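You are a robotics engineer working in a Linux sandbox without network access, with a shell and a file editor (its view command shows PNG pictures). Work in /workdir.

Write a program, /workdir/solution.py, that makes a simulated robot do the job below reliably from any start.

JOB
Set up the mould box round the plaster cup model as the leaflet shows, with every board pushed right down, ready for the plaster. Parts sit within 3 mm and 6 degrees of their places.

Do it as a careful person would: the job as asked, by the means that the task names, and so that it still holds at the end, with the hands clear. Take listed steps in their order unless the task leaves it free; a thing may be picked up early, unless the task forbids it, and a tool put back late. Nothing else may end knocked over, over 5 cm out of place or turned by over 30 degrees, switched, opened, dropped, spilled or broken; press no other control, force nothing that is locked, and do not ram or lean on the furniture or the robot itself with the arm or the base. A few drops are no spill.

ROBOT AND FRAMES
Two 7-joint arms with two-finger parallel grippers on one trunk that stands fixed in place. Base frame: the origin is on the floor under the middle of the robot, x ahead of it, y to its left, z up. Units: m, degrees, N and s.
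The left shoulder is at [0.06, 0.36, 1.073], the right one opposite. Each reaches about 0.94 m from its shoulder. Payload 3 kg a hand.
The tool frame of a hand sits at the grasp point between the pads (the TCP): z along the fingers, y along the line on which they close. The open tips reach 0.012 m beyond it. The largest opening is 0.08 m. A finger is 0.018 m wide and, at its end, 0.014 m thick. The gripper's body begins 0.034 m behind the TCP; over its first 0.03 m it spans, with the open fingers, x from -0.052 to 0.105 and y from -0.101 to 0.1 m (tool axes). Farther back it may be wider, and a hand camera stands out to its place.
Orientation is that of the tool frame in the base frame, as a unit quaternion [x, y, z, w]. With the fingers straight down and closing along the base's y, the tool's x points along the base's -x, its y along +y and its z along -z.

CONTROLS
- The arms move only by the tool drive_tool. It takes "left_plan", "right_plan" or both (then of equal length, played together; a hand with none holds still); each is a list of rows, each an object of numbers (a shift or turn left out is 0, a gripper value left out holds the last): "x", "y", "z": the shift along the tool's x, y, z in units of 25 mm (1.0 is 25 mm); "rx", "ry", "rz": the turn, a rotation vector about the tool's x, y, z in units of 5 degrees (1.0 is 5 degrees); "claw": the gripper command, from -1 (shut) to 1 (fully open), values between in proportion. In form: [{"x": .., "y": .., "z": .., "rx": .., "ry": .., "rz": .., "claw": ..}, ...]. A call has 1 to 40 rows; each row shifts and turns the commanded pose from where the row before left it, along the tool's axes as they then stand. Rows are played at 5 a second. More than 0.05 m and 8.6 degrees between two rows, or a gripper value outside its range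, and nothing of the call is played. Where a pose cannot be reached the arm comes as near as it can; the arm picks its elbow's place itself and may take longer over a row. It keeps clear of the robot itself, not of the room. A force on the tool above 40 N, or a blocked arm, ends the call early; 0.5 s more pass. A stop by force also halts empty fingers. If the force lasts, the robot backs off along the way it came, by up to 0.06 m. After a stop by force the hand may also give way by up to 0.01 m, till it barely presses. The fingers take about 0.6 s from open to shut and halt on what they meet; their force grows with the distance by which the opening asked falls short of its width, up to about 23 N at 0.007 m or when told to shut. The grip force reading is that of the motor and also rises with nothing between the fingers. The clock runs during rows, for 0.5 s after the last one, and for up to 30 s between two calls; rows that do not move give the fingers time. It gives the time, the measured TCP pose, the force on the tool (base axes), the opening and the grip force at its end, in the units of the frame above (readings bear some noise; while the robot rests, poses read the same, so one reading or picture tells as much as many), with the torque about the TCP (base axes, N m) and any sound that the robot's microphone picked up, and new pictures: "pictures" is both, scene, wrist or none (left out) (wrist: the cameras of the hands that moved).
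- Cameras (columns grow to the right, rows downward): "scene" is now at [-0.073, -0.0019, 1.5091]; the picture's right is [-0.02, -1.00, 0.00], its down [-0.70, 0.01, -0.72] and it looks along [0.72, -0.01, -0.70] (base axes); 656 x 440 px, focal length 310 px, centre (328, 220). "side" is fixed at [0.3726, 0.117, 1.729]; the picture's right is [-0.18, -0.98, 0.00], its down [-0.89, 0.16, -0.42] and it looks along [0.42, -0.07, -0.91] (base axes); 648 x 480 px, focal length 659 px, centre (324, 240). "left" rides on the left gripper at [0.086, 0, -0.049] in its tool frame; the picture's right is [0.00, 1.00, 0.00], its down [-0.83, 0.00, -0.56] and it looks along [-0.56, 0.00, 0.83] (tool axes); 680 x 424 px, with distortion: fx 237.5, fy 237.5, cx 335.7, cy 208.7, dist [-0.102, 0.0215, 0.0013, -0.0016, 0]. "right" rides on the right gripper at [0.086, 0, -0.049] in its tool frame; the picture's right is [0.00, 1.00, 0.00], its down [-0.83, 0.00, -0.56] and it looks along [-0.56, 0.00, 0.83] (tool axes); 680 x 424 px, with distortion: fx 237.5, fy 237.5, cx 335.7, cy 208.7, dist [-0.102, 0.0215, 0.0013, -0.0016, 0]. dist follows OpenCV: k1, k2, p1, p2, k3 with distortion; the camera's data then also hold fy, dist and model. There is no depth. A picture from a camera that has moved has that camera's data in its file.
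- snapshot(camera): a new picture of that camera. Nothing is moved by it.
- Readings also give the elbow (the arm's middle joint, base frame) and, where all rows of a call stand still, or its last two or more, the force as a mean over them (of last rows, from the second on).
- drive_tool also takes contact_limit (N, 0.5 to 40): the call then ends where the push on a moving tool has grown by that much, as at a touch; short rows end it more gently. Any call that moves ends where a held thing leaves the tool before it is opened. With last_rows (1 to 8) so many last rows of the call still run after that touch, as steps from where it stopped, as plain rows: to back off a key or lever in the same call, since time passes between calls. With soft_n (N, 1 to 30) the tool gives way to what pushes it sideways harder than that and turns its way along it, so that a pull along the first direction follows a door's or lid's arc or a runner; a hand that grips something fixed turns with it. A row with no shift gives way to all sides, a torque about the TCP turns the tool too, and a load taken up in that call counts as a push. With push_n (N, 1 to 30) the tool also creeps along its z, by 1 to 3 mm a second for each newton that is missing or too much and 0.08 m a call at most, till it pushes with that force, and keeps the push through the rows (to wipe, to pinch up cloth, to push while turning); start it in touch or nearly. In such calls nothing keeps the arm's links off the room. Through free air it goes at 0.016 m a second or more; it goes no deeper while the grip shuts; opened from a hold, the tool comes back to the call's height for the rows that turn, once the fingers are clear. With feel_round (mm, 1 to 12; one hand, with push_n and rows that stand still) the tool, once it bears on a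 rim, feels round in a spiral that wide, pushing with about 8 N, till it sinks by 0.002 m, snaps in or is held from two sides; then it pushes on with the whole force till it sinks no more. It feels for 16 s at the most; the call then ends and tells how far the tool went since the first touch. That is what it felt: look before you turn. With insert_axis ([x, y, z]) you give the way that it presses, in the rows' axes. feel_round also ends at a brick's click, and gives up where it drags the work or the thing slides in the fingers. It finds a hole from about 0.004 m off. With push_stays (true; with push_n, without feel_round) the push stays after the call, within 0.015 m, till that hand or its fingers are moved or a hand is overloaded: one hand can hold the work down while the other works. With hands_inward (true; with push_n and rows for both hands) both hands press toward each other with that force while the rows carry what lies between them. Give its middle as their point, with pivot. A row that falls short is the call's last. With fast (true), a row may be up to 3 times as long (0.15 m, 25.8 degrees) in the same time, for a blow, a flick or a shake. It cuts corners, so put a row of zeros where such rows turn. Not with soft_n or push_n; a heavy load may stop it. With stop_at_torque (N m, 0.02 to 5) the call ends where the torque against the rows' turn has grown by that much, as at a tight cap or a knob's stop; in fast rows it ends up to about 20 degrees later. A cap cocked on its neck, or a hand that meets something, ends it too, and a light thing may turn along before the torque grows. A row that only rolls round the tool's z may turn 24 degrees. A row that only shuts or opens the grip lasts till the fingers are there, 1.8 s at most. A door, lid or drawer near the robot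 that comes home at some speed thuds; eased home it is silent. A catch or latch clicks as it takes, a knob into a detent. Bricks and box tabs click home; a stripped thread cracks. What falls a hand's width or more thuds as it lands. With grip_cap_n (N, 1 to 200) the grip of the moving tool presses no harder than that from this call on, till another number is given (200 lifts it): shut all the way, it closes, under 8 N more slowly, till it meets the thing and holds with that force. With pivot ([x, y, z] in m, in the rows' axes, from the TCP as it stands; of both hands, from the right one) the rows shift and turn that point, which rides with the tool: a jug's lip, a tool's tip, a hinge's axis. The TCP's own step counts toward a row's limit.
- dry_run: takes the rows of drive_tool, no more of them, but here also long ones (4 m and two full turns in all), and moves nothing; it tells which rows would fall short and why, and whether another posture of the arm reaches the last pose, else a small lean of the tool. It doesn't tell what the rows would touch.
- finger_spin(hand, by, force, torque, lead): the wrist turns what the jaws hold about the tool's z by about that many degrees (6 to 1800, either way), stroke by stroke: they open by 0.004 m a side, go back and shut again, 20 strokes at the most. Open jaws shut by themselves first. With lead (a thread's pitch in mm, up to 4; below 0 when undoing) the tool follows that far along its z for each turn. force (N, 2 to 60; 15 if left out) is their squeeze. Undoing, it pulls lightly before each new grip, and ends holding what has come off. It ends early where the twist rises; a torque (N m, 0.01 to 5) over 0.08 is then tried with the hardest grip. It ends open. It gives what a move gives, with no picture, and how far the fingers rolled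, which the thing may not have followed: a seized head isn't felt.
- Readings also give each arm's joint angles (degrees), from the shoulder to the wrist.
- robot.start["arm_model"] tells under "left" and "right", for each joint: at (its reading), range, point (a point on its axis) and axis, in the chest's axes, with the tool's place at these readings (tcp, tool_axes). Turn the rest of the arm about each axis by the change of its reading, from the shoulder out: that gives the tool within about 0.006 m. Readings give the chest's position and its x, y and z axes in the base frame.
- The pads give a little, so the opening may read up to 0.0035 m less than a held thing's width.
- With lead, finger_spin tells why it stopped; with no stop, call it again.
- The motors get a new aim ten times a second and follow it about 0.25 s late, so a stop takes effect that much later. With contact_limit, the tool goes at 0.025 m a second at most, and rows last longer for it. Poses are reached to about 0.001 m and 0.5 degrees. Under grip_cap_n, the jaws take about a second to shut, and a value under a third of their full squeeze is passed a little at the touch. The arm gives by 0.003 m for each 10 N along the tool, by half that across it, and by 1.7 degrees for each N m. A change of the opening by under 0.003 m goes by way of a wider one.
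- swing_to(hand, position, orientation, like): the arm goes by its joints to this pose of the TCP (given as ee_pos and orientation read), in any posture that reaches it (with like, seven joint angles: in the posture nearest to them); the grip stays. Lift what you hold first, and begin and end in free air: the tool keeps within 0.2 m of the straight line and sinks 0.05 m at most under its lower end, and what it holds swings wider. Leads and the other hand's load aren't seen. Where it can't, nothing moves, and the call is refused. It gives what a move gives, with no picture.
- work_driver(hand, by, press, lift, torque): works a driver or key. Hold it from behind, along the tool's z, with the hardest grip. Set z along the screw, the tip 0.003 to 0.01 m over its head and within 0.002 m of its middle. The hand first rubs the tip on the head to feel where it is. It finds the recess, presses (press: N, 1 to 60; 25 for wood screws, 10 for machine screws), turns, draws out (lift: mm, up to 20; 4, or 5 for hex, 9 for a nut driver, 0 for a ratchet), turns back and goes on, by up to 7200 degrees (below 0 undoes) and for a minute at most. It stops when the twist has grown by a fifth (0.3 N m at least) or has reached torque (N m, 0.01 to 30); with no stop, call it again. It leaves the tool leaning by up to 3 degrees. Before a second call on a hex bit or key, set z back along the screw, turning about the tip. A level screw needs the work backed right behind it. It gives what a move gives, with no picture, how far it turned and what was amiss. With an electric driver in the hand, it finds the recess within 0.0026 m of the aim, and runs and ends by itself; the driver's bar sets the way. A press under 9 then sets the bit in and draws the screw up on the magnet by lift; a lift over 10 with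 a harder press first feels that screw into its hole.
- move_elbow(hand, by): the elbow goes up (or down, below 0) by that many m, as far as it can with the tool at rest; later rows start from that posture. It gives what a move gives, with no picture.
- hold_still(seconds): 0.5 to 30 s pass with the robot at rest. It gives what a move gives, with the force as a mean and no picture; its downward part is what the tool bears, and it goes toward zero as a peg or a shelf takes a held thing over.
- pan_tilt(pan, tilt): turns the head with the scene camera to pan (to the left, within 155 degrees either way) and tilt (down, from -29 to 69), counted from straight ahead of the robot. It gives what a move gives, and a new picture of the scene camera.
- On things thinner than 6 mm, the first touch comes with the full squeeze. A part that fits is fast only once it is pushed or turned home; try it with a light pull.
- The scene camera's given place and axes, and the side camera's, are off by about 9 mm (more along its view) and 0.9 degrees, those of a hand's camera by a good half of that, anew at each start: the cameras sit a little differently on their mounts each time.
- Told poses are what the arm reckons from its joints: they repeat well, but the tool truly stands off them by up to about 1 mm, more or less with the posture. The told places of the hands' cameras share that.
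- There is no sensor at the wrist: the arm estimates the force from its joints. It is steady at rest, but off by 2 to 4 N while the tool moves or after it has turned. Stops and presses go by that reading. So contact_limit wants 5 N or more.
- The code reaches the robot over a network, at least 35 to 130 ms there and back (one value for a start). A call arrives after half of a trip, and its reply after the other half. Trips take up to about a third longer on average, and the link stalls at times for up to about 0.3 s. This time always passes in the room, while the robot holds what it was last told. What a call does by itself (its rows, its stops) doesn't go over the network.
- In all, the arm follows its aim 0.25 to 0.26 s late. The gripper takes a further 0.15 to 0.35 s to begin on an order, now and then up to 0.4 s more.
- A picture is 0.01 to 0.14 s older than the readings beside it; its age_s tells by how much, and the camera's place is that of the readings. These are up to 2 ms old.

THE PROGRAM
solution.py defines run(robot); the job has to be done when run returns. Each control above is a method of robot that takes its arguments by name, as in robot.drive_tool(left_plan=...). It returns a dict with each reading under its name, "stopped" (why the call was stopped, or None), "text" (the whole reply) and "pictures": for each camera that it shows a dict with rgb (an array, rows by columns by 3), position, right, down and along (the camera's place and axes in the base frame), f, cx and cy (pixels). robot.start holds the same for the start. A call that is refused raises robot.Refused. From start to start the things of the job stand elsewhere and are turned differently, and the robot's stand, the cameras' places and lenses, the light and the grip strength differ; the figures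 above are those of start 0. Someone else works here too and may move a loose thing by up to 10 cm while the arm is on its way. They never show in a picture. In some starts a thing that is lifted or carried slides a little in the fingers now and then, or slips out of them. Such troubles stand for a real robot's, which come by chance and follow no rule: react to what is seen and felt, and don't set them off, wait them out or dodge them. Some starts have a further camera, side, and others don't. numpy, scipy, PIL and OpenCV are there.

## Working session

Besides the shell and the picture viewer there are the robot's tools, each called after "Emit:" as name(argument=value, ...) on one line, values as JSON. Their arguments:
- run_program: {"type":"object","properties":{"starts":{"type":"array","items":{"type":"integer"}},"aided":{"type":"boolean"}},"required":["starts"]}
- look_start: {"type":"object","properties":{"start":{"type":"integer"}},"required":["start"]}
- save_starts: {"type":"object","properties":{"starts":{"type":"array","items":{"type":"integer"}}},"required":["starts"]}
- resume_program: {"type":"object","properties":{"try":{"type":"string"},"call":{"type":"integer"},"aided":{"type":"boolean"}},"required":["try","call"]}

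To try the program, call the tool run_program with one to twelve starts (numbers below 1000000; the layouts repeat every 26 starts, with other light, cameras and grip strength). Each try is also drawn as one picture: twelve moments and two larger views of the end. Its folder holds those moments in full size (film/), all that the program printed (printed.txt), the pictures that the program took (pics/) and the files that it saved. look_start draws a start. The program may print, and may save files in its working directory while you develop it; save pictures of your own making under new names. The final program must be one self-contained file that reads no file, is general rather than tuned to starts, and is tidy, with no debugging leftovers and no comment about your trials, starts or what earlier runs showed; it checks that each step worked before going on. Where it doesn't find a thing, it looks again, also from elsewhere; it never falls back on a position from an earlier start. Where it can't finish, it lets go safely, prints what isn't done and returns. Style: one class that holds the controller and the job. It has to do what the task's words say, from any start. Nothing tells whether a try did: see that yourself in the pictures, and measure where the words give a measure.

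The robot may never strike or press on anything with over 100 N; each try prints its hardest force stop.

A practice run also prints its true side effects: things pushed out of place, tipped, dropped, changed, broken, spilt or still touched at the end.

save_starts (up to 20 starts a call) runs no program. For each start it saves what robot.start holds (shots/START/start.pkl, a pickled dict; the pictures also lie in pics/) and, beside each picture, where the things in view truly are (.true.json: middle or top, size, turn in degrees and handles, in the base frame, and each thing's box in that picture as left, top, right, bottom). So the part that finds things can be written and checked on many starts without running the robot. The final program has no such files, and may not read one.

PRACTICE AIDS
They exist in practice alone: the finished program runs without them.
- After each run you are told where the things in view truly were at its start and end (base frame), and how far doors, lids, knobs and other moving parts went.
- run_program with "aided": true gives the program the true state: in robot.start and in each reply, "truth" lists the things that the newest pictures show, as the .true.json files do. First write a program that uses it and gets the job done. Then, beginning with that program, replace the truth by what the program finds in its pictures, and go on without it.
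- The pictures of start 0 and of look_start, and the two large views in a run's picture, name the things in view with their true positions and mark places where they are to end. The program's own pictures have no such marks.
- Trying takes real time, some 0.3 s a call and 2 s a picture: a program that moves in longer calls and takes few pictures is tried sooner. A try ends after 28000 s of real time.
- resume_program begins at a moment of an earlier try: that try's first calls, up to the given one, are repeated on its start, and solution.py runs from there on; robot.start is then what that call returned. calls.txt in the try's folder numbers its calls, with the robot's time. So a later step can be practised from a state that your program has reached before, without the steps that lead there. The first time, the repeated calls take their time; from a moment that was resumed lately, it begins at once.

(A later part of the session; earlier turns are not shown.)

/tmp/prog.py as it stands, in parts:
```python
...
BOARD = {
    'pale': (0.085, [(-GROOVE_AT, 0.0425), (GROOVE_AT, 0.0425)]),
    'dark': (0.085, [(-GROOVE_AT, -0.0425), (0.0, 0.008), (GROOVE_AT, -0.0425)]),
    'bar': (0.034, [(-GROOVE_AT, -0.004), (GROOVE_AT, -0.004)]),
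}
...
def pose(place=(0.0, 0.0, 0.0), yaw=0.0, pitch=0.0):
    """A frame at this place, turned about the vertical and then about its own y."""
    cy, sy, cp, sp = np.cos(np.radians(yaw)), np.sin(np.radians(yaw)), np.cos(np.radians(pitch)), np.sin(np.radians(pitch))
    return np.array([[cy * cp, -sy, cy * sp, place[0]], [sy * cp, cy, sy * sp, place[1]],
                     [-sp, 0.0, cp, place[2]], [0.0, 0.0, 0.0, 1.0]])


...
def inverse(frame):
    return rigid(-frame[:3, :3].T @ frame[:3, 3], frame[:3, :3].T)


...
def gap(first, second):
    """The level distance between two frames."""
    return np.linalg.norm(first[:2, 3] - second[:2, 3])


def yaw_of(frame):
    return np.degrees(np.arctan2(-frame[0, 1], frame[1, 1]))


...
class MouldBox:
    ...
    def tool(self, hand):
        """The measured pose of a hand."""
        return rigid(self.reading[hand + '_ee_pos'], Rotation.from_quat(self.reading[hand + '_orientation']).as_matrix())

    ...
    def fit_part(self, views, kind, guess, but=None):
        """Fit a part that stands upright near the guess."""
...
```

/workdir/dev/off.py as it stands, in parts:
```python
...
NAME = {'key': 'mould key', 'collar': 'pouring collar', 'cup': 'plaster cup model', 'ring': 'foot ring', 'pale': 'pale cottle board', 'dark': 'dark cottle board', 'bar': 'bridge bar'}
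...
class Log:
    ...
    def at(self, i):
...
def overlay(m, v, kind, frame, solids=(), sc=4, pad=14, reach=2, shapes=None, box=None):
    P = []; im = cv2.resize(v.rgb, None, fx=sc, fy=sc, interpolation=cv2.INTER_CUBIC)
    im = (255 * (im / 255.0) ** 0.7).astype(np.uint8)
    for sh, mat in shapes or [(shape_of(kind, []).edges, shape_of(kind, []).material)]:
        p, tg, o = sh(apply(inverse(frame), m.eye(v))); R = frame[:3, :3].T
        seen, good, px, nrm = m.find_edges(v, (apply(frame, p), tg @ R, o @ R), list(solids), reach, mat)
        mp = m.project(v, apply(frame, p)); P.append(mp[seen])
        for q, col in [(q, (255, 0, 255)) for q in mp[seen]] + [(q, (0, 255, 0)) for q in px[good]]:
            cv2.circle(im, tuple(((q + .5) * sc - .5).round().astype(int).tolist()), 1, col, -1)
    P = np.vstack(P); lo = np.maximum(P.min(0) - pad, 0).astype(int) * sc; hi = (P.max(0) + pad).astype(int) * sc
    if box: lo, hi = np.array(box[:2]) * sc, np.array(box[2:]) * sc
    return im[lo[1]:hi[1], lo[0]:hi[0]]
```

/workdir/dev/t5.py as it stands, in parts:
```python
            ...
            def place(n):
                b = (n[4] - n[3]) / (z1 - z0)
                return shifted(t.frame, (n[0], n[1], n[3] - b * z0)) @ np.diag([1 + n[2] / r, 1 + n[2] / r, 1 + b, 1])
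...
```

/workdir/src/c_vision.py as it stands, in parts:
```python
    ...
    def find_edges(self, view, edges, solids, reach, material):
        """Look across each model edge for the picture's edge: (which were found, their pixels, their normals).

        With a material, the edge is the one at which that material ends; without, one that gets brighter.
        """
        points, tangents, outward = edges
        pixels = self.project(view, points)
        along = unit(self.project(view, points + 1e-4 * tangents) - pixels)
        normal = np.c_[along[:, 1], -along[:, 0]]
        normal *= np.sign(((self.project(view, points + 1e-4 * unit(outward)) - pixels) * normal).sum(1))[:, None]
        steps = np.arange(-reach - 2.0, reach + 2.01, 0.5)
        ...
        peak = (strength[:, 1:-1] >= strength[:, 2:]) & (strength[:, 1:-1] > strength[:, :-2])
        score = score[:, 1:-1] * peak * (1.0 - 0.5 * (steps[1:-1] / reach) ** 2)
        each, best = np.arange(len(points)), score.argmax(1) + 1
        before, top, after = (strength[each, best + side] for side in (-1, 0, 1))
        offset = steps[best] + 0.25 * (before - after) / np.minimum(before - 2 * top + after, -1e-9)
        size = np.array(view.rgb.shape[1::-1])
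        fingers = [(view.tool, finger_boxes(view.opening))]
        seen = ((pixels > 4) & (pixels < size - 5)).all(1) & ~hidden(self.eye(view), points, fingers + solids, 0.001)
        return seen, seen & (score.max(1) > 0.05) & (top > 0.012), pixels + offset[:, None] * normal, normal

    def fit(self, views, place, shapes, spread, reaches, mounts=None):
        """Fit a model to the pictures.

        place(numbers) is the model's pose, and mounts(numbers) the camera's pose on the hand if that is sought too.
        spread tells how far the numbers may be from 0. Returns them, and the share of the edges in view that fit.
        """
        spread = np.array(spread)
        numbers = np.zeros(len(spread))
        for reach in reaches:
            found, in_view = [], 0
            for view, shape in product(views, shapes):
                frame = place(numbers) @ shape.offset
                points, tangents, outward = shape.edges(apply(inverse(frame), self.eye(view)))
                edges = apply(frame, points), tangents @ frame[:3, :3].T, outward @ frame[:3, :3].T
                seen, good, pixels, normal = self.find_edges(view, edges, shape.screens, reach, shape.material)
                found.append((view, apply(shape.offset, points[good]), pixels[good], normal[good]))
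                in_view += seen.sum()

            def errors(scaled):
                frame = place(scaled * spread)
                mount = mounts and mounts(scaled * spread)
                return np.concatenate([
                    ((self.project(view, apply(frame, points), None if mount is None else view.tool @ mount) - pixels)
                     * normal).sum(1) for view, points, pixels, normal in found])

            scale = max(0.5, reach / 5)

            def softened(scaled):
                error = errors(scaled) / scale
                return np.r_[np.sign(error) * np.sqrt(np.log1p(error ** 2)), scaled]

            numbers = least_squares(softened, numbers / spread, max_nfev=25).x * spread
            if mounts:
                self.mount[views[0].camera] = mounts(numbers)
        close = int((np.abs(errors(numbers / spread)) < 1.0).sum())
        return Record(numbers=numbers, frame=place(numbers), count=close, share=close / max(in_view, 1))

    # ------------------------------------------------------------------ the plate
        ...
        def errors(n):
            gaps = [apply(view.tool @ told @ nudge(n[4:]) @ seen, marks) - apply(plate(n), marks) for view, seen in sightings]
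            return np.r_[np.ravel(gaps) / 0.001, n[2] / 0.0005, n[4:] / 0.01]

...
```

View /tmp/m.png

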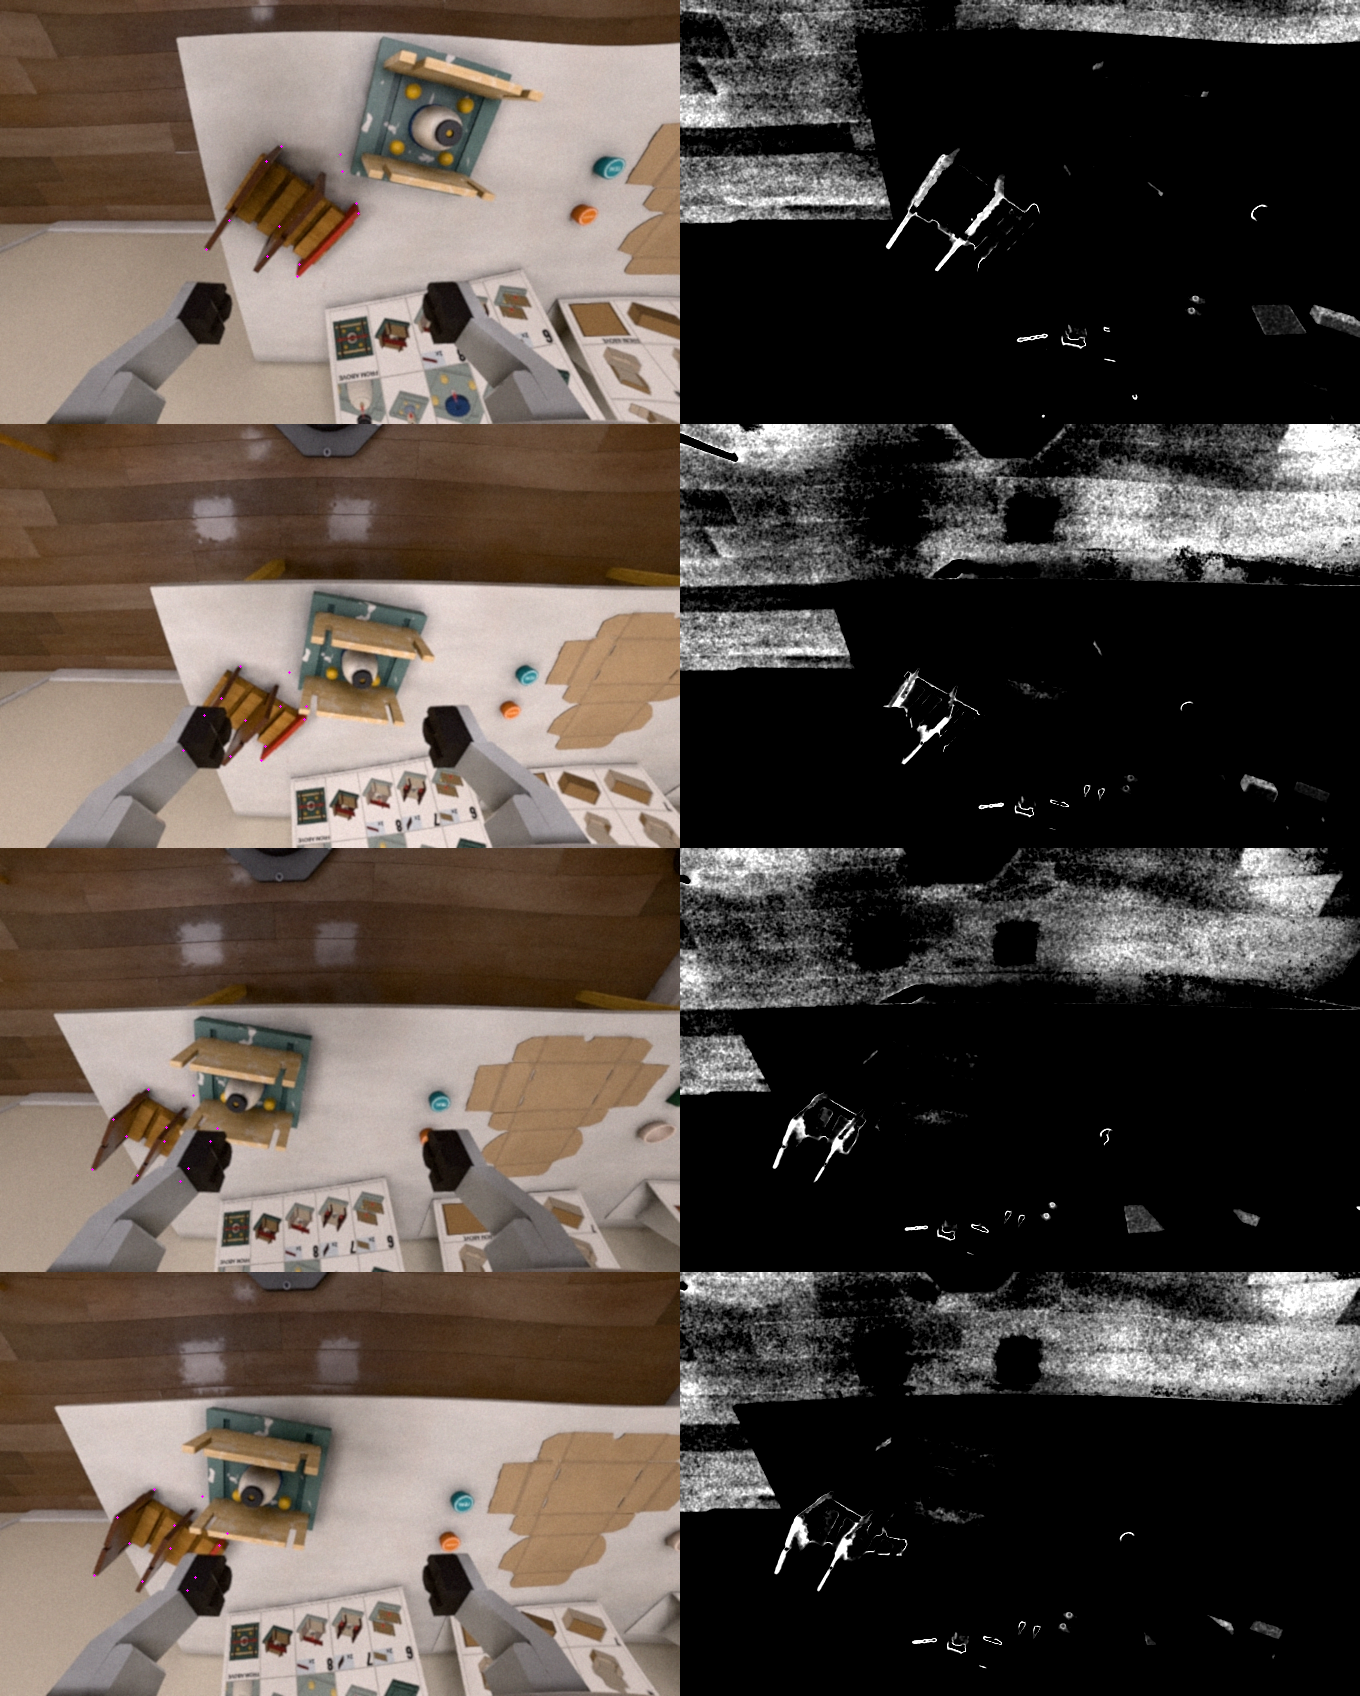

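```bash
cd /workdir && python - <<'E'
import re
p='src/c_vision.py'; s=open(p).read()
s=s.replace('''        spread tells how far the numbers may be from 0. Returns them, and the share of the edges in view that fit.
        """''','''        spread tells how far the numbers may be from 0. Returns them and the share of the edges in view that fit,
        and that share again for the edges that run across the model's length.
        """''')
s=s.replace('''            found, in_view = [], 0
''','''            found, marks = [], []
''')
s=s.replace('''                in_view += seen.sum()
''','''                marks.append(np.c_[good, np.abs(tangents[:, 0]) < 0.5][seen])
''')
s=s.replace('''        close = int((np.abs(errors(numbers / spread)) < 1.0).sum())
        return Record(numbers=numbers, frame=place(numbers), count=close, share=close / max(in_view, 1))
''','''        close = np.abs(errors(numbers / spread)) < 1.0
        good, crosswise = np.vstack(marks).T
        return Record(numbers=numbers, frame=place(numbers), count=int(close.sum()), share=close.sum() / max(len(good), 1),
                      ends=close[crosswise[good]].sum() / max(crosswise.sum(), 8))
''')
open(p,'w').write(s)
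E
cd dev && cat > t20.py <<'E'
from off import *
run=sys.argv[1]
for d in sorted(glob.glob(f'/workdir/runs/{int(run):03d}_start*')):
    s=d.split('start')[1]; L=Log(run,s); vi=None
    for l in open(d+'/notes.txt'):
        w=l.split()
        if w[0]=='[view': vi=int(w[1]); continue
        if w[2]=='hover' and w[3] in BOARD:
            m,v=L.at(vi); kind=w[3]
            part=min((p for p in m.loose if p.kind==kind),key=lambda p:gap(p.frame,v.tool))
            t=min((t for t in L.log[vi]['truth'] if t['name']==NAME[kind]),key=lambda t:np.linalg.norm(t['centre'][:2]-v.tool[:2,3]))
            T=pose((*t['centre'][:2],part.frame[2,3]),yaw_of(part.frame)); 
            al=(inverse(T)@v.tool)[0,3]*np.sign(-(v.tool[:3,0]@T[:3,0]))
            out='%s %s al %3.0f'%(s,kind,al*1e3)
            for sl in (0,-.004,.004,-.01,.01,-.025,.025):
                f=m.fit_part([v],kind,T@pose((sl,0,0)),part)
                out+=' | %5.1f %.2f %.2f'%((inverse(T)@f.frame)[0,3]*1e3,f.share,f.ends)
            print(out)
E
python t20.py 9
```

```text
104 pale al  -0 |   0.1 0.96 0.93 |   0.1 0.96 0.93 |   0.1 0.96 0.93 | -16.9 0.64 0.39 |   0.1 0.96 0.93 | -25.4 0.69 0.54 |  24.5 0.61 0.41
104 pale al  -1 |   0.4 0.96 0.93 |   0.4 0.96 0.93 |   0.4 0.96 0.93 | -19.4 0.63 0.39 |   8.1 0.59 0.36 | -25.0 0.67 0.50 |  24.9 0.66 0.51
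104 dark al -18 |   0.3 0.90 0.85 |   0.3 0.90 0.86 |   0.3 0.89 0.85 |   0.3 0.90 0.86 |   9.1 0.73 0.56 | -27.5 0.72 0.54 |  20.5 0.67 0.55
104 dark al  19 |   0.0 0.99 0.96 |   0.0 0.99 0.96 |   5.4 0.87 0.58 |   0.0 0.99 0.96 |   9.1 0.87 0.58 | -28.5 0.80 0.45 |  20.0 0.62 0.34
104 dark al  20 |   0.3 0.93 0.74 |   0.3 0.93 0.74 |   5.6 0.88 0.56 |   1.1 0.83 0.37 |   9.3 0.86 0.56 | -26.2 0.85 0.50 |  19.1 0.63 0.36
104 bar al  37 |  -0.3 0.89 0.33 |  -0.3 0.89 0.33 |  -0.3 0.80 0.20 |  -7.8 0.84 0.00 |  10.0 0.93 0.00 | -25.0 0.77 0.00 |  25.0 0.93 0.00
106 pale al   0 |   0.1 0.97 0.95 |   0.1 0.97 0.95 |   0.1 0.97 0.95 | -16.1 0.74 0.56 |   9.8 0.78 0.69 | -25.4 0.78 0.69 |  24.7 0.75 0.60
106 pale al -18 |   0.2 0.99 0.98 |   0.2 0.99 0.98 |   0.2 0.99 0.98 |  -7.0 0.71 0.50 |   7.3 0.77 0.62 | -25.9 0.62 0.44 |  23.9 0.75 0.62
106 dark al -19 |   0.4 0.85 0.81 |   0.4 0.85 0.82 |   0.3 0.81 0.76 |  -7.3 0.60 0.47 |   9.0 0.72 0.58 | -27.4 0.44 0.20 |  23.1 0.68 0.60
106 dark al -17 |   0.6 0.88 0.79 |   0.6 0.88 0.80 |   0.6 0.87 0.77 |   0.6 0.88 0.80 |   9.3 0.82 0.70 | -13.4 0.60 0.31 |  22.3 0.71 0.55
106 bar al  -0 |   0.6 0.98 0.92 |   0.6 0.98 0.92 |   0.6 0.98 0.94 |   0.6 0.98 0.93 |   8.0 0.85 0.38 | -25.0 0.84 0.00 |  23.0 0.83 0.65
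107 pale al   1 |  -0.1 0.95 0.92 |  -0.1 0.95 0.92 |  -0.1 0.95 0.92 | -16.2 0.72 0.53 |   7.6 0.73 0.57 | -25.4 0.78 0.69 |  24.7 0.72 0.61
107 pale al   2 |   0.5 0.98 0.97 |   0.5 0.98 0.97 |   0.5 0.98 0.97 | -15.3 0.75 0.62 |   7.9 0.76 0.62 | -25.0 0.70 0.54 |  25.5 0.73 0.63
107 dark al  17 |   0.3 0.94 0.81 |   0.3 0.94 0.81 |   5.6 0.91 0.71 | -10.9 0.80 0.48 |   8.6 0.63 0.30 | -26.5 0.79 0.42 |  13.7 0.63 0.30
107 dark al  18 |  -0.1 0.93 0.90 |  -0.1 0.93 0.90 |   5.0 0.88 0.80 | -10.7 0.80 0.69 |   9.5 0.80 0.71 | -25.7 0.64 0.28 |  20.2 0.60 0.46
107 bar al  70 |  -0.6 1.00 0.62 |  -0.6 1.00 1.00 |  -0.6 1.00 0.62 |  -7.5 0.97 0.80 |  10.0 0.86 0.00 | -25.2 0.94 0.70 |  25.0 0.76 0.00
108 pale al  -2 |  -0.1 0.95 0.92 |  -0.1 0.95 0.92 |   3.1 0.78 0.64 |  -7.4 0.68 0.47 |  16.1 0.70 0.53 | -24.6 0.67 0.53 |  25.3 0.73 0.60
108 pale al  -2 |   0.3 0.94 0.89 |   0.3 0.94 0.89 |   0.3 0.94 0.89 |  -9.4 0.65 0.42 |  15.6 0.73 0.56 | -24.4 0.66 0.42 |  25.9 0.90 0.80
108 dark al -19 |  -0.4 0.90 0.85 |  -0.4 0.89 0.83 |  -0.4 0.90 0.85 |  -9.5 0.75 0.59 |   8.2 0.58 0.29 | -22.8 0.60 0.40 |  26.1 0.72 0.62
108 dark al -19 |  -0.2 0.89 0.81 |  -0.1 0.89 0.81 |  -0.2 0.89 0.81 |  -1.2 0.76 0.58 |   2.8 0.66 0.40 | -22.6 0.64 0.42 |  25.3 0.74 0.57
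108 dark al -19 |   0.4 0.98 1.00 |   0.4 0.98 1.00 |   0.4 0.98 1.00 |  -8.3 0.81 0.75 |   8.9 0.64 0.40 | -24.6 0.74 0.68 |  26.3 0.68 0.41
108 bar al   1 |   0.5 0.95 0.67 |  -2.4 0.91 0.47 |   0.5 0.95 0.75 | -11.9 0.83 0.40 |  11.7 0.88 0.20 | -23.4 0.72 0.25 |  20.4 0.69 0.19
109 pale al  -2 |  -0.4 0.99 0.98 |  -0.4 0.99 0.98 |  -0.4 0.99 0.98 | -16.3 0.71 0.55 |   9.1 0.70 0.56 | -25.8 0.73 0.57 |  24.8 0.73 0.62
109 pale al  -3 |   0.2 0.99 0.98 |   0.2 0.99 0.98 |   0.2 0.99 0.98 | -17.6 0.71 0.56 |   7.4 0.73 0.59 | -25.3 0.72 0.57 |  25.4 0.74 0.64
109 dark al  15 |  -0.1 0.88 0.72 |  -1.1 0.84 0.71 |   3.3 0.83 0.62 |  -8.4 0.87 0.80 |   8.6 0.78 0.59 | -24.5 0.73 0.50 |  25.0 0.64 0.52
109 dark al  17 |   0.3 0.88 0.68 |   0.3 0.88 0.66 |   5.3 0.84 0.57 | -10.9 0.73 0.44 |   9.2 0.86 0.67 | -25.8 0.84 0.61 |  23.2 0.69 0.57
109 dark al  20 |  -1.0 0.94 0.83 |  -1.0 0.94 0.81 |   4.6 0.88 0.75 |  -2.9 0.82 0.57 |  10.0 0.79 0.62 | -27.4 0.84 0.62 |  22.0 0.73 0.67
109 dark al  18 |   0.4 0.90 0.72 |   0.4 0.89 0.71 |   5.3 0.85 0.62 |  -9.0 0.75 0.41 |   9.1 0.84 0.67 | -26.1 0.85 0.62 |  20.6 0.72 0.61
109 bar al  54 |   0.1 1.00 0.62 |   0.1 1.00 1.00 |   0.1 1.00 0.62 |  -9.9 0.91 0.00 |  10.1 0.87 0.00 | -36.4 0.91 0.12 |  25.0 0.77 0.00
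110 pale al  -1 |   0.1 0.94 0.90 |   0.1 0.94 0.90 |   0.1 0.94 0.90 |   0.1 0.94 0.90 |  22.2 0.64 0.40 | -24.2 0.62 0.43 |  25.5 0.67 0.51
110 pale al  -2 |   0.5 0.86 0.75 |   0.5 0.86 0.75 |   0.5 0.86 0.75 |   0.5 0.85 0.74 |  22.1 0.65 0.33 | -21.5 0.59 0.33 |  25.7 0.87 0.78
110 dark al -18 |  -0.8 0.87 0.75 |  -0.8 0.87 0.75 |  -0.8 0.87 0.75 |  -3.3 0.86 0.73 |  -0.8 0.87 0.75 | -21.7 0.63 0.36 |  11.2 0.54 0.16
110 dark al -18 |  -1.1 0.91 0.82 |  -1.1 0.91 0.82 |  -1.1 0.91 0.82 |  -3.3 0.88 0.79 |   8.3 0.63 0.28 | -21.9 0.64 0.36 |  15.2 0.50 0.15
110 bar al  19 |  -0.1 1.00 1.00 |  -0.1 1.00 1.00 |  -0.1 1.00 1.00 | -10.1 0.71 0.31 |   9.0 0.84 0.65 | -22.3 0.73 0.57 |  22.0 0.66 0.32
111 pale al   1 |  -0.1 0.99 0.98 |  -0.1 0.99 0.98 |  -0.1 0.99 0.98 | -15.7 0.71 0.58 |   9.6 0.71 0.57 | -25.5 0.73 0.55 |  24.8 0.72 0.60
111 pale al  -1 |  -0.2 0.99 0.98 |  -0.2 0.99 0.98 |  -0.2 0.99 0.98 | -16.1 0.71 0.55 |   4.9 0.67 0.46 | -25.7 0.72 0.55 |  24.2 0.64 0.46
111 dark al  18 |   0.4 0.75 0.70 |   0.4 0.74 0.69 |   5.8 0.76 0.86 | -12.4 0.68 0.63 |  13.6 0.64 0.60 | -29.3 0.63 0.46 |  23.7 0.57 0.53
111 dark al -17 |   0.5 0.91 0.86 |   0.5 0.91 0.86 |   0.5 0.91 0.86 |  -6.7 0.64 0.37 |   0.5 0.93 0.87 | -27.7 0.69 0.49 |  12.0 0.68 0.47
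111 bar al   1 |   1.3 0.93 0.81 |   1.2 0.92 0.77 |   1.3 0.94 0.84 | -10.0 0.80 0.00 |   3.3 0.84 0.52 | -25.0 0.74 0.00 |  13.6 0.78 0.52
112 pale al  -1 |   0.2 0.99 0.99 |   0.2 0.99 0.99 |   0.2 0.99 0.99 | -16.9 0.62 0.55 |   9.9 0.66 0.56 | -25.2 0.57 0.50 |  25.4 0.72 0.65
112 pale al  -2 |  -0.0 0.96 0.97 |  -0.0 0.96 0.97 |  -0.0 0.96 0.97 | -16.4 0.74 0.58 |   9.6 0.72 0.55 | -25.5 0.77 0.67 |  25.1 0.77 0.63
112 dark al  18 |   0.4 0.98 0.96 |   0.4 0.98 0.96 |   5.8 0.90 0.86 | -10.1 0.68 0.56 |  10.4 0.74 0.66 | -26.5 0.76 0.77 |  20.1 0.77 0.76
112 dark al  18 |   0.4 0.79 0.70 |   0.4 0.79 0.71 |   5.4 0.75 0.65 |  -8.1 0.75 0.68 |   9.1 0.68 0.57 | -23.4 0.63 0.40 |  21.4 0.73 0.63
112 bar al  53 |   1.0 1.00 0.62 |   1.0 1.00 0.62 |   1.0 1.00 0.62 |  -7.3 0.97 0.38 |  10.0 0.88 0.00 | -23.7 0.96 0.38 |  22.8 0.88 1.00
113 pale al  -1 |   0.4 0.97 0.94 |   0.4 0.97 0.94 |   0.4 0.97 0.94 |   0.4 0.74 0.55 |  19.8 0.63 0.35 | -24.3 0.61 0.42 |  25.8 0.71 0.56
113 pale al  -0 |  -0.3 0.99 0.98 |  -0.3 0.99 0.98 |  -0.3 0.99 0.98 |  -3.7 0.70 0.48 |  16.9 0.68 0.45 | -22.0 0.64 0.46 |  25.2 0.72 0.58
113 dark al  19 |  -0.3 0.93 0.78 |  -5.5 0.83 0.47 |  -0.3 0.93 0.78 |  -9.4 0.79 0.45 |  -0.3 0.92 0.76 | -16.8 0.55 0.23 |  25.4 0.77 0.39
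113 dark al  18 |  -0.8 0.89 0.72 |  -0.8 0.87 0.67 |  -0.8 0.88 0.71 |  -9.8 0.83 0.60 |   4.2 0.79 0.44 | -16.2 0.61 0.37 |  25.4 0.75 0.42
113 bar al  70 |  -0.6 1.00 0.62 |  -0.6 1.00 0.62 |  -0.6 0.92 0.50 | -10.0 0.85 0.00 |  10.0 0.90 0.00 | -25.0 0.75 0.00 |  16.4 0.86 0.00
114 pale al  -0 |   0.3 0.98 0.97 |   0.3 0.98 0.97 |   0.3 0.98 0.97 | -15.5 0.64 0.38 |   4.6 0.61 0.33 | -25.0 0.73 0.53 |  24.4 0.68 0.50
114 pale al   1 |   0.6 0.95 0.89 |   0.6 0.95 0.89 |   0.6 0.95 0.89 | -12.6 0.66 0.49 |  10.0 0.70 0.44 | -24.7 0.64 0.39 |  25.5 0.71 0.57
114 dark al  18 |  -0.2 0.94 0.76 |  -0.2 0.94 0.76 |   5.2 0.83 0.57 | -10.1 0.86 0.56 |   9.2 0.79 0.52 | -25.4 0.86 0.61 |  22.0 0.65 0.43
114 dark al  63 |  -1.2 0.81 0.83 |  -4.0 0.68 0.63 |   0.4 0.95 0.91 | -11.1 0.65 0.50 |   9.7 0.63 0.50 | -23.7 0.65 0.57 |  24.2 0.67 0.71
114 dark al  67 |  -0.3 0.99 0.97 |  -4.2 0.76 0.77 |   0.1 0.94 0.83 | -10.3 0.65 0.57 |   9.4 0.71 0.53 | -25.4 0.62 0.55 |  24.1 0.78 0.73
114 dark al  57 |  -1.2 0.74 0.67 |  -3.4 0.85 0.63 |   1.0 0.98 0.93 | -10.3 0.71 0.60 |   7.5 0.68 0.48 | -22.9 0.68 0.60 |  24.5 0.62 0.49
114 dark al  58 |   0.3 0.92 0.89 |  -3.8 0.84 0.83 |   4.4 0.89 0.85 |  -9.0 0.80 0.83 |   9.6 0.67 0.77 | -26.1 0.76 0.69 |  24.9 0.80 0.79
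115 pale al  -1 |   0.2 0.99 0.98 |   0.2 0.99 0.98 |   0.2 0.99 0.98 | -16.5 0.73 0.56 |   7.6 0.70 0.53 | -25.1 0.72 0.58 |  25.2 0.70 0.57
115 pale al -19 |   0.6 0.93 0.89 |   0.6 0.93 0.89 |   0.6 0.93 0.89 | -14.7 0.53 0.29 |   6.2 0.72 0.57 | -24.3 0.60 0.40 |  20.7 0.61 0.35
115 dark al -19 |   0.6 0.92 0.90 |   0.6 0.92 0.90 |   0.6 0.90 0.87 | -15.3 0.54 0.24 |   8.9 0.71 0.53 | -25.9 0.72 0.50 |  19.9 0.70 0.57
115 dark al -18 |   0.7 0.88 0.78 |   0.7 0.88 0.78 |   0.7 0.88 0.78 |   0.7 0.88 0.78 |   0.7 0.89 0.79 | -26.0 0.71 0.47 |  12.6 0.70 0.49
115 bar al  17 |   2.0 1.00 0.62 |   2.0 1.00 0.62 |   2.0 1.00 0.62 |  -7.8 0.99 0.50 |   6.8 0.80 0.29 | -25.0 0.93 0.00 |  17.6 0.74 0.23
```

```bash
cd /workdir && python - <<'E'
p='src/c_vision.py'; s=open(p).read()
s=s.replace('''        """Look across each model edge for the picture's edge: (which were found, their pixels, their normals).
''','''        """Look across each model edge for the picture's: (which are in view, how plain each is, pixels, normals).
''')
s=s.replace('''        return seen, seen & (score.max(1) > 0.05) & (top > 0.012), pixels + offset[:, None] * normal, normal
''','''        plain = score.max(1) * (seen & (score.max(1) > 0.05) & (top > 0.012))
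        return seen, plain, pixels + offset[:, None] * normal, normal
''')
s=s.replace('''        spread tells how far the numbers may be from 0. Returns them and the share of the edges in view that fit,
        and that share again for the edges that run across the model's length.
''','''        spread tells how far the numbers may be from 0. Returns them, the share of the edges in view that fit,
        and how plain those are that run across the model's length.
''')
s=s.replace('''                seen, good, pixels, normal = self.find_edges(view, edges, shape.screens, reach, shape.material)
''','''                seen, plain, pixels, normal = self.find_edges(view, edges, shape.screens, reach, shape.material)
                good = plain > 0
''')
s=s.replace("np.c_[good, np.abs(tangents[:, 0]) < 0.5][seen]","np.c_[plain, np.abs(tangents[:, 0]) < 0.5][seen]")
s=s.replace('''        good, crosswise = np.vstack(marks).T
        return Record(numbers=numbers, frame=place(numbers), count=int(close.sum()), share=close.sum() / max(len(good), 1),
                      ends=close[crosswise[good]].sum() / max(crosswise.sum(), 8))
''','''        plain, crosswise = np.vstack(marks).T
        return Record(numbers=numbers, frame=place(numbers), count=int(close.sum()), share=close.sum() / max(len(plain), 1),
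                      ends=(plain * crosswise)[plain > 0][close].sum() / max(crosswise.sum(), 8))
''')
open(p,'w').write(s)
p='dev/off.py'; s=open(p).read()
s=s.replace("px[good]","px[good > 0]")
open(p,'w').write(s)
E
cd dev; python t20.py 9 | awk '{printf "%s %s %s ", $1,$2,$4; for(i=6;i<=NF;i+=4) printf "| %5s %s ", $i, $(i+2); print ""}'
```

```text
104 pale -0 |   0.1 0.30 |   0.1 0.30 |   0.1 0.30 | -16.9 0.10 |   0.1 0.30 | -25.4 0.19 |  24.5 0.15 
104 pale -1 |   0.4 0.28 |   0.4 0.28 |   0.4 0.28 | -19.4 0.12 |   8.1 0.10 | -25.0 0.17 |  24.9 0.13 
104 dark -18 |   0.3 0.26 |   0.3 0.27 |   0.3 0.25 |   0.3 0.27 |   9.1 0.18 | -27.5 0.11 |  20.5 0.19 
104 dark 19 |   0.0 0.36 |   0.0 0.36 |   5.4 0.23 |   0.0 0.35 |   9.1 0.21 | -28.5 0.12 |  20.0 0.11 
104 dark 20 |   0.3 0.30 |   0.3 0.30 |   5.6 0.13 |   1.1 0.09 |   9.3 0.17 | -26.2 0.11 |  19.1 0.13 
104 bar 37 |  -0.3 0.18 |  -0.3 0.18 |  -0.3 0.11 |  -7.8 0.00 |  10.0 0.00 | -25.0 0.00 |  25.0 0.00 
106 pale 0 |   0.1 0.32 |   0.1 0.32 |   0.1 0.32 | -16.1 0.17 |   9.8 0.22 | -25.4 0.22 |  24.7 0.24 
106 pale -18 |   0.2 0.35 |   0.2 0.35 |   0.2 0.35 |  -7.0 0.13 |   7.3 0.21 | -25.9 0.15 |  23.9 0.24 
106 dark -19 |   0.4 0.28 |   0.4 0.28 |   0.3 0.26 |  -7.3 0.23 |   9.0 0.20 | -27.4 0.05 |  23.1 0.25 
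106 dark -17 |   0.6 0.24 |   0.6 0.24 |   0.6 0.22 |   0.6 0.24 |   9.3 0.25 | -13.4 0.09 |  22.3 0.22 
106 bar -0 |   0.6 0.20 |   0.6 0.20 |   0.6 0.23 |   0.6 0.22 |   8.0 0.09 | -25.0 0.00 |  23.0 0.20 
107 pale 1 |  -0.1 0.29 |  -0.1 0.29 |  -0.1 0.29 | -16.2 0.20 |   7.6 0.22 | -25.4 0.23 |  24.7 0.23 
107 pale 2 |   0.5 0.30 |   0.5 0.30 |   0.5 0.30 | -15.3 0.21 |   7.9 0.24 | -25.0 0.18 |  25.5 0.25 
107 dark 17 |   0.3 0.25 |   0.3 0.25 |   5.6 0.23 | -10.9 0.10 |   8.6 0.08 | -26.5 0.10 |  13.7 0.13 
107 dark 18 |  -0.1 0.35 |  -0.1 0.35 |   5.0 0.29 | -10.7 0.28 |   9.5 0.26 | -25.7 0.07 |  20.2 0.17 
107 bar 70 |  -0.6 0.34 |  -0.6 0.45 |  -0.6 0.34 |  -7.5 0.21 |  10.0 0.00 | -25.2 0.19 |  25.0 0.00 
108 pale -2 |  -0.1 0.26 |  -0.1 0.26 |   3.1 0.08 |  -7.4 0.12 |  16.1 0.11 | -24.6 0.14 |  25.3 0.17 
108 pale -2 |   0.3 0.24 |   0.3 0.24 |   0.3 0.24 |  -9.4 0.09 |  15.6 0.11 | -24.4 0.12 |  25.9 0.20 
108 dark -19 |  -0.4 0.23 |  -0.4 0.22 |  -0.4 0.23 |  -9.5 0.19 |   8.2 0.10 | -22.8 0.14 |  26.1 0.13 
108 dark -19 |  -0.2 0.21 |  -0.1 0.20 |  -0.2 0.21 |  -1.2 0.19 |   2.8 0.13 | -22.6 0.15 |  25.3 0.10 
108 dark -19 |   0.4 0.31 |   0.4 0.31 |   0.4 0.31 |  -8.3 0.26 |   8.9 0.09 | -24.6 0.23 |  26.3 0.08 
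108 bar 1 |   0.5 0.23 |  -2.4 0.11 |   0.5 0.26 | -11.9 0.11 |  11.7 0.01 | -23.4 0.09 |  20.4 0.05 
109 pale -2 |  -0.4 0.30 |  -0.4 0.30 |  -0.4 0.30 | -16.3 0.14 |   9.1 0.16 | -25.8 0.18 |  24.8 0.21 
109 pale -3 |   0.2 0.28 |   0.2 0.28 |   0.2 0.28 | -17.6 0.20 |   7.4 0.22 | -25.3 0.16 |  25.4 0.22 
109 dark 15 |  -0.1 0.32 |  -1.1 0.26 |   3.3 0.26 |  -8.4 0.30 |   8.6 0.27 | -24.5 0.11 |  25.0 0.19 
109 dark 17 |   0.3 0.31 |   0.3 0.30 |   5.3 0.26 | -10.9 0.12 |   9.2 0.28 | -25.8 0.16 |  23.2 0.20 
109 dark 20 |  -1.0 0.32 |  -1.0 0.31 |   4.6 0.26 |  -2.9 0.22 |  10.0 0.29 | -27.4 0.19 |  22.0 0.27 
109 dark 18 |   0.4 0.34 |   0.4 0.33 |   5.3 0.21 |  -9.0 0.14 |   9.1 0.26 | -26.1 0.17 |  20.6 0.24 
109 bar 54 |   0.1 0.35 |   0.1 0.44 |   0.1 0.35 |  -9.9 0.00 |  10.1 0.00 | -36.4 0.01 |  25.0 0.00 
110 pale -1 |   0.1 0.24 |   0.1 0.24 |   0.1 0.24 |   0.1 0.24 |  22.2 0.08 | -24.2 0.11 |  25.5 0.14 
110 pale -2 |   0.5 0.20 |   0.5 0.20 |   0.5 0.20 |   0.5 0.20 |  22.1 0.07 | -21.5 0.08 |  25.7 0.17 
110 dark -18 |  -0.8 0.19 |  -0.8 0.19 |  -0.8 0.19 |  -3.3 0.17 |  -0.8 0.19 | -21.7 0.13 |  11.2 0.04 
110 dark -18 |  -1.1 0.22 |  -1.1 0.22 |  -1.1 0.22 |  -3.3 0.18 |   8.3 0.07 | -21.9 0.13 |  15.2 0.03 
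110 bar 19 |  -0.1 0.25 |  -0.1 0.25 |  -0.1 0.25 | -10.1 0.07 |   9.0 0.18 | -22.3 0.11 |  22.0 0.07 
111 pale 1 |  -0.1 0.30 |  -0.1 0.30 |  -0.1 0.30 | -15.7 0.15 |   9.6 0.18 | -25.5 0.15 |  24.8 0.20 
111 pale -1 |  -0.2 0.29 |  -0.2 0.29 |  -0.2 0.29 | -16.1 0.17 |   4.9 0.16 | -25.7 0.16 |  24.2 0.14 
111 dark 18 |   0.4 0.31 |   0.4 0.31 |   5.8 0.36 | -12.4 0.26 |  13.6 0.24 | -29.3 0.18 |  23.7 0.25 
111 dark -17 |   0.5 0.22 |   0.5 0.22 |   0.5 0.22 |  -6.7 0.12 |   0.5 0.21 | -27.7 0.13 |  12.0 0.16 
111 bar 1 |   1.3 0.27 |   1.2 0.26 |   1.3 0.26 | -10.0 0.00 |   3.3 0.15 | -25.0 0.00 |  13.6 0.17 
112 pale -1 |   0.2 0.34 |   0.2 0.34 |   0.2 0.34 | -16.9 0.16 |   9.9 0.20 | -25.2 0.16 |  25.4 0.24 
112 pale -2 |  -0.0 0.32 |  -0.0 0.32 |  -0.0 0.32 | -16.4 0.20 |   9.6 0.21 | -25.5 0.21 |  25.1 0.25 
112 dark 18 |   0.4 0.47 |   0.4 0.47 |   5.8 0.40 | -10.1 0.26 |  10.4 0.25 | -26.5 0.30 |  20.1 0.27 
112 dark 18 |   0.4 0.33 |   0.4 0.33 |   5.4 0.28 |  -8.1 0.24 |   9.1 0.25 | -23.4 0.11 |  21.4 0.21 
112 bar 53 |   1.0 0.37 |   1.0 0.37 |   1.0 0.37 |  -7.3 0.02 |  10.0 0.00 | -23.7 0.02 |  22.8 0.31 
113 pale -1 |   0.4 0.26 |   0.4 0.26 |   0.4 0.26 |   0.4 0.13 |  19.8 0.10 | -24.3 0.12 |  25.8 0.16 
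113 pale -0 |  -0.3 0.26 |  -0.3 0.26 |  -0.3 0.26 |  -3.7 0.15 |  16.9 0.12 | -22.0 0.12 |  25.2 0.16 
113 dark 19 |  -0.3 0.29 |  -5.5 0.16 |  -0.3 0.29 |  -9.4 0.17 |  -0.3 0.27 | -16.8 0.10 |  25.4 0.08 
113 dark 18 |  -0.8 0.30 |  -0.8 0.28 |  -0.8 0.30 |  -9.8 0.25 |   4.2 0.18 | -16.2 0.16 |  25.4 0.11 
113 bar 70 |  -0.6 0.32 |  -0.6 0.32 |  -0.6 0.26 | -10.0 0.00 |  10.0 0.00 | -25.0 0.00 |  16.4 0.00 
114 pale -0 |   0.3 0.29 |   0.3 0.29 |   0.3 0.29 | -15.5 0.12 |   4.6 0.10 | -25.0 0.14 |  24.4 0.18 
114 pale 1 |   0.6 0.32 |   0.6 0.32 |   0.6 0.32 | -12.6 0.12 |  10.0 0.13 | -24.7 0.11 |  25.5 0.19 
114 dark 18 |  -0.2 0.23 |  -0.2 0.23 |   5.2 0.14 | -10.1 0.10 |   9.2 0.17 | -25.4 0.15 |  22.0 0.10 
114 dark 63 |  -1.2 0.24 |  -4.0 0.19 |   0.4 0.36 | -11.1 0.13 |   9.7 0.19 | -23.7 0.15 |  24.2 0.28 
114 dark 67 |  -0.3 0.30 |  -4.2 0.25 |   0.1 0.26 | -10.3 0.20 |   9.4 0.20 | -25.4 0.08 |  24.1 0.34 
114 dark 57 |  -1.2 0.23 |  -3.4 0.20 |   1.0 0.28 | -10.3 0.18 |   7.5 0.20 | -22.9 0.16 |  24.5 0.22 
114 dark 58 |   0.3 0.38 |  -3.8 0.35 |   4.4 0.33 |  -9.0 0.31 |   9.6 0.24 | -26.1 0.24 |  24.9 0.30 
115 pale -1 |   0.2 0.33 |   0.2 0.33 |   0.2 0.33 | -16.5 0.21 |   7.6 0.23 | -25.1 0.18 |  25.2 0.22 
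115 pale -19 |   0.6 0.29 |   0.6 0.29 |   0.6 0.29 | -14.7 0.08 |   6.2 0.17 | -24.3 0.13 |  20.7 0.12 
115 dark -19 |   0.6 0.29 |   0.6 0.29 |   0.6 0.27 | -15.3 0.08 |   8.9 0.19 | -25.9 0.12 |  19.9 0.22 
115 dark -18 |   0.7 0.22 |   0.7 0.22 |   0.7 0.22 |   0.7 0.22 |   0.7 0.23 | -26.0 0.11 |  12.6 0.15 
115 bar 17 |   2.0 0.23 |   2.0 0.23 |   2.0 0.23 |  -7.8 0.03 |   6.8 0.07 | -25.0 0.00 |  17.6 0.08 
```

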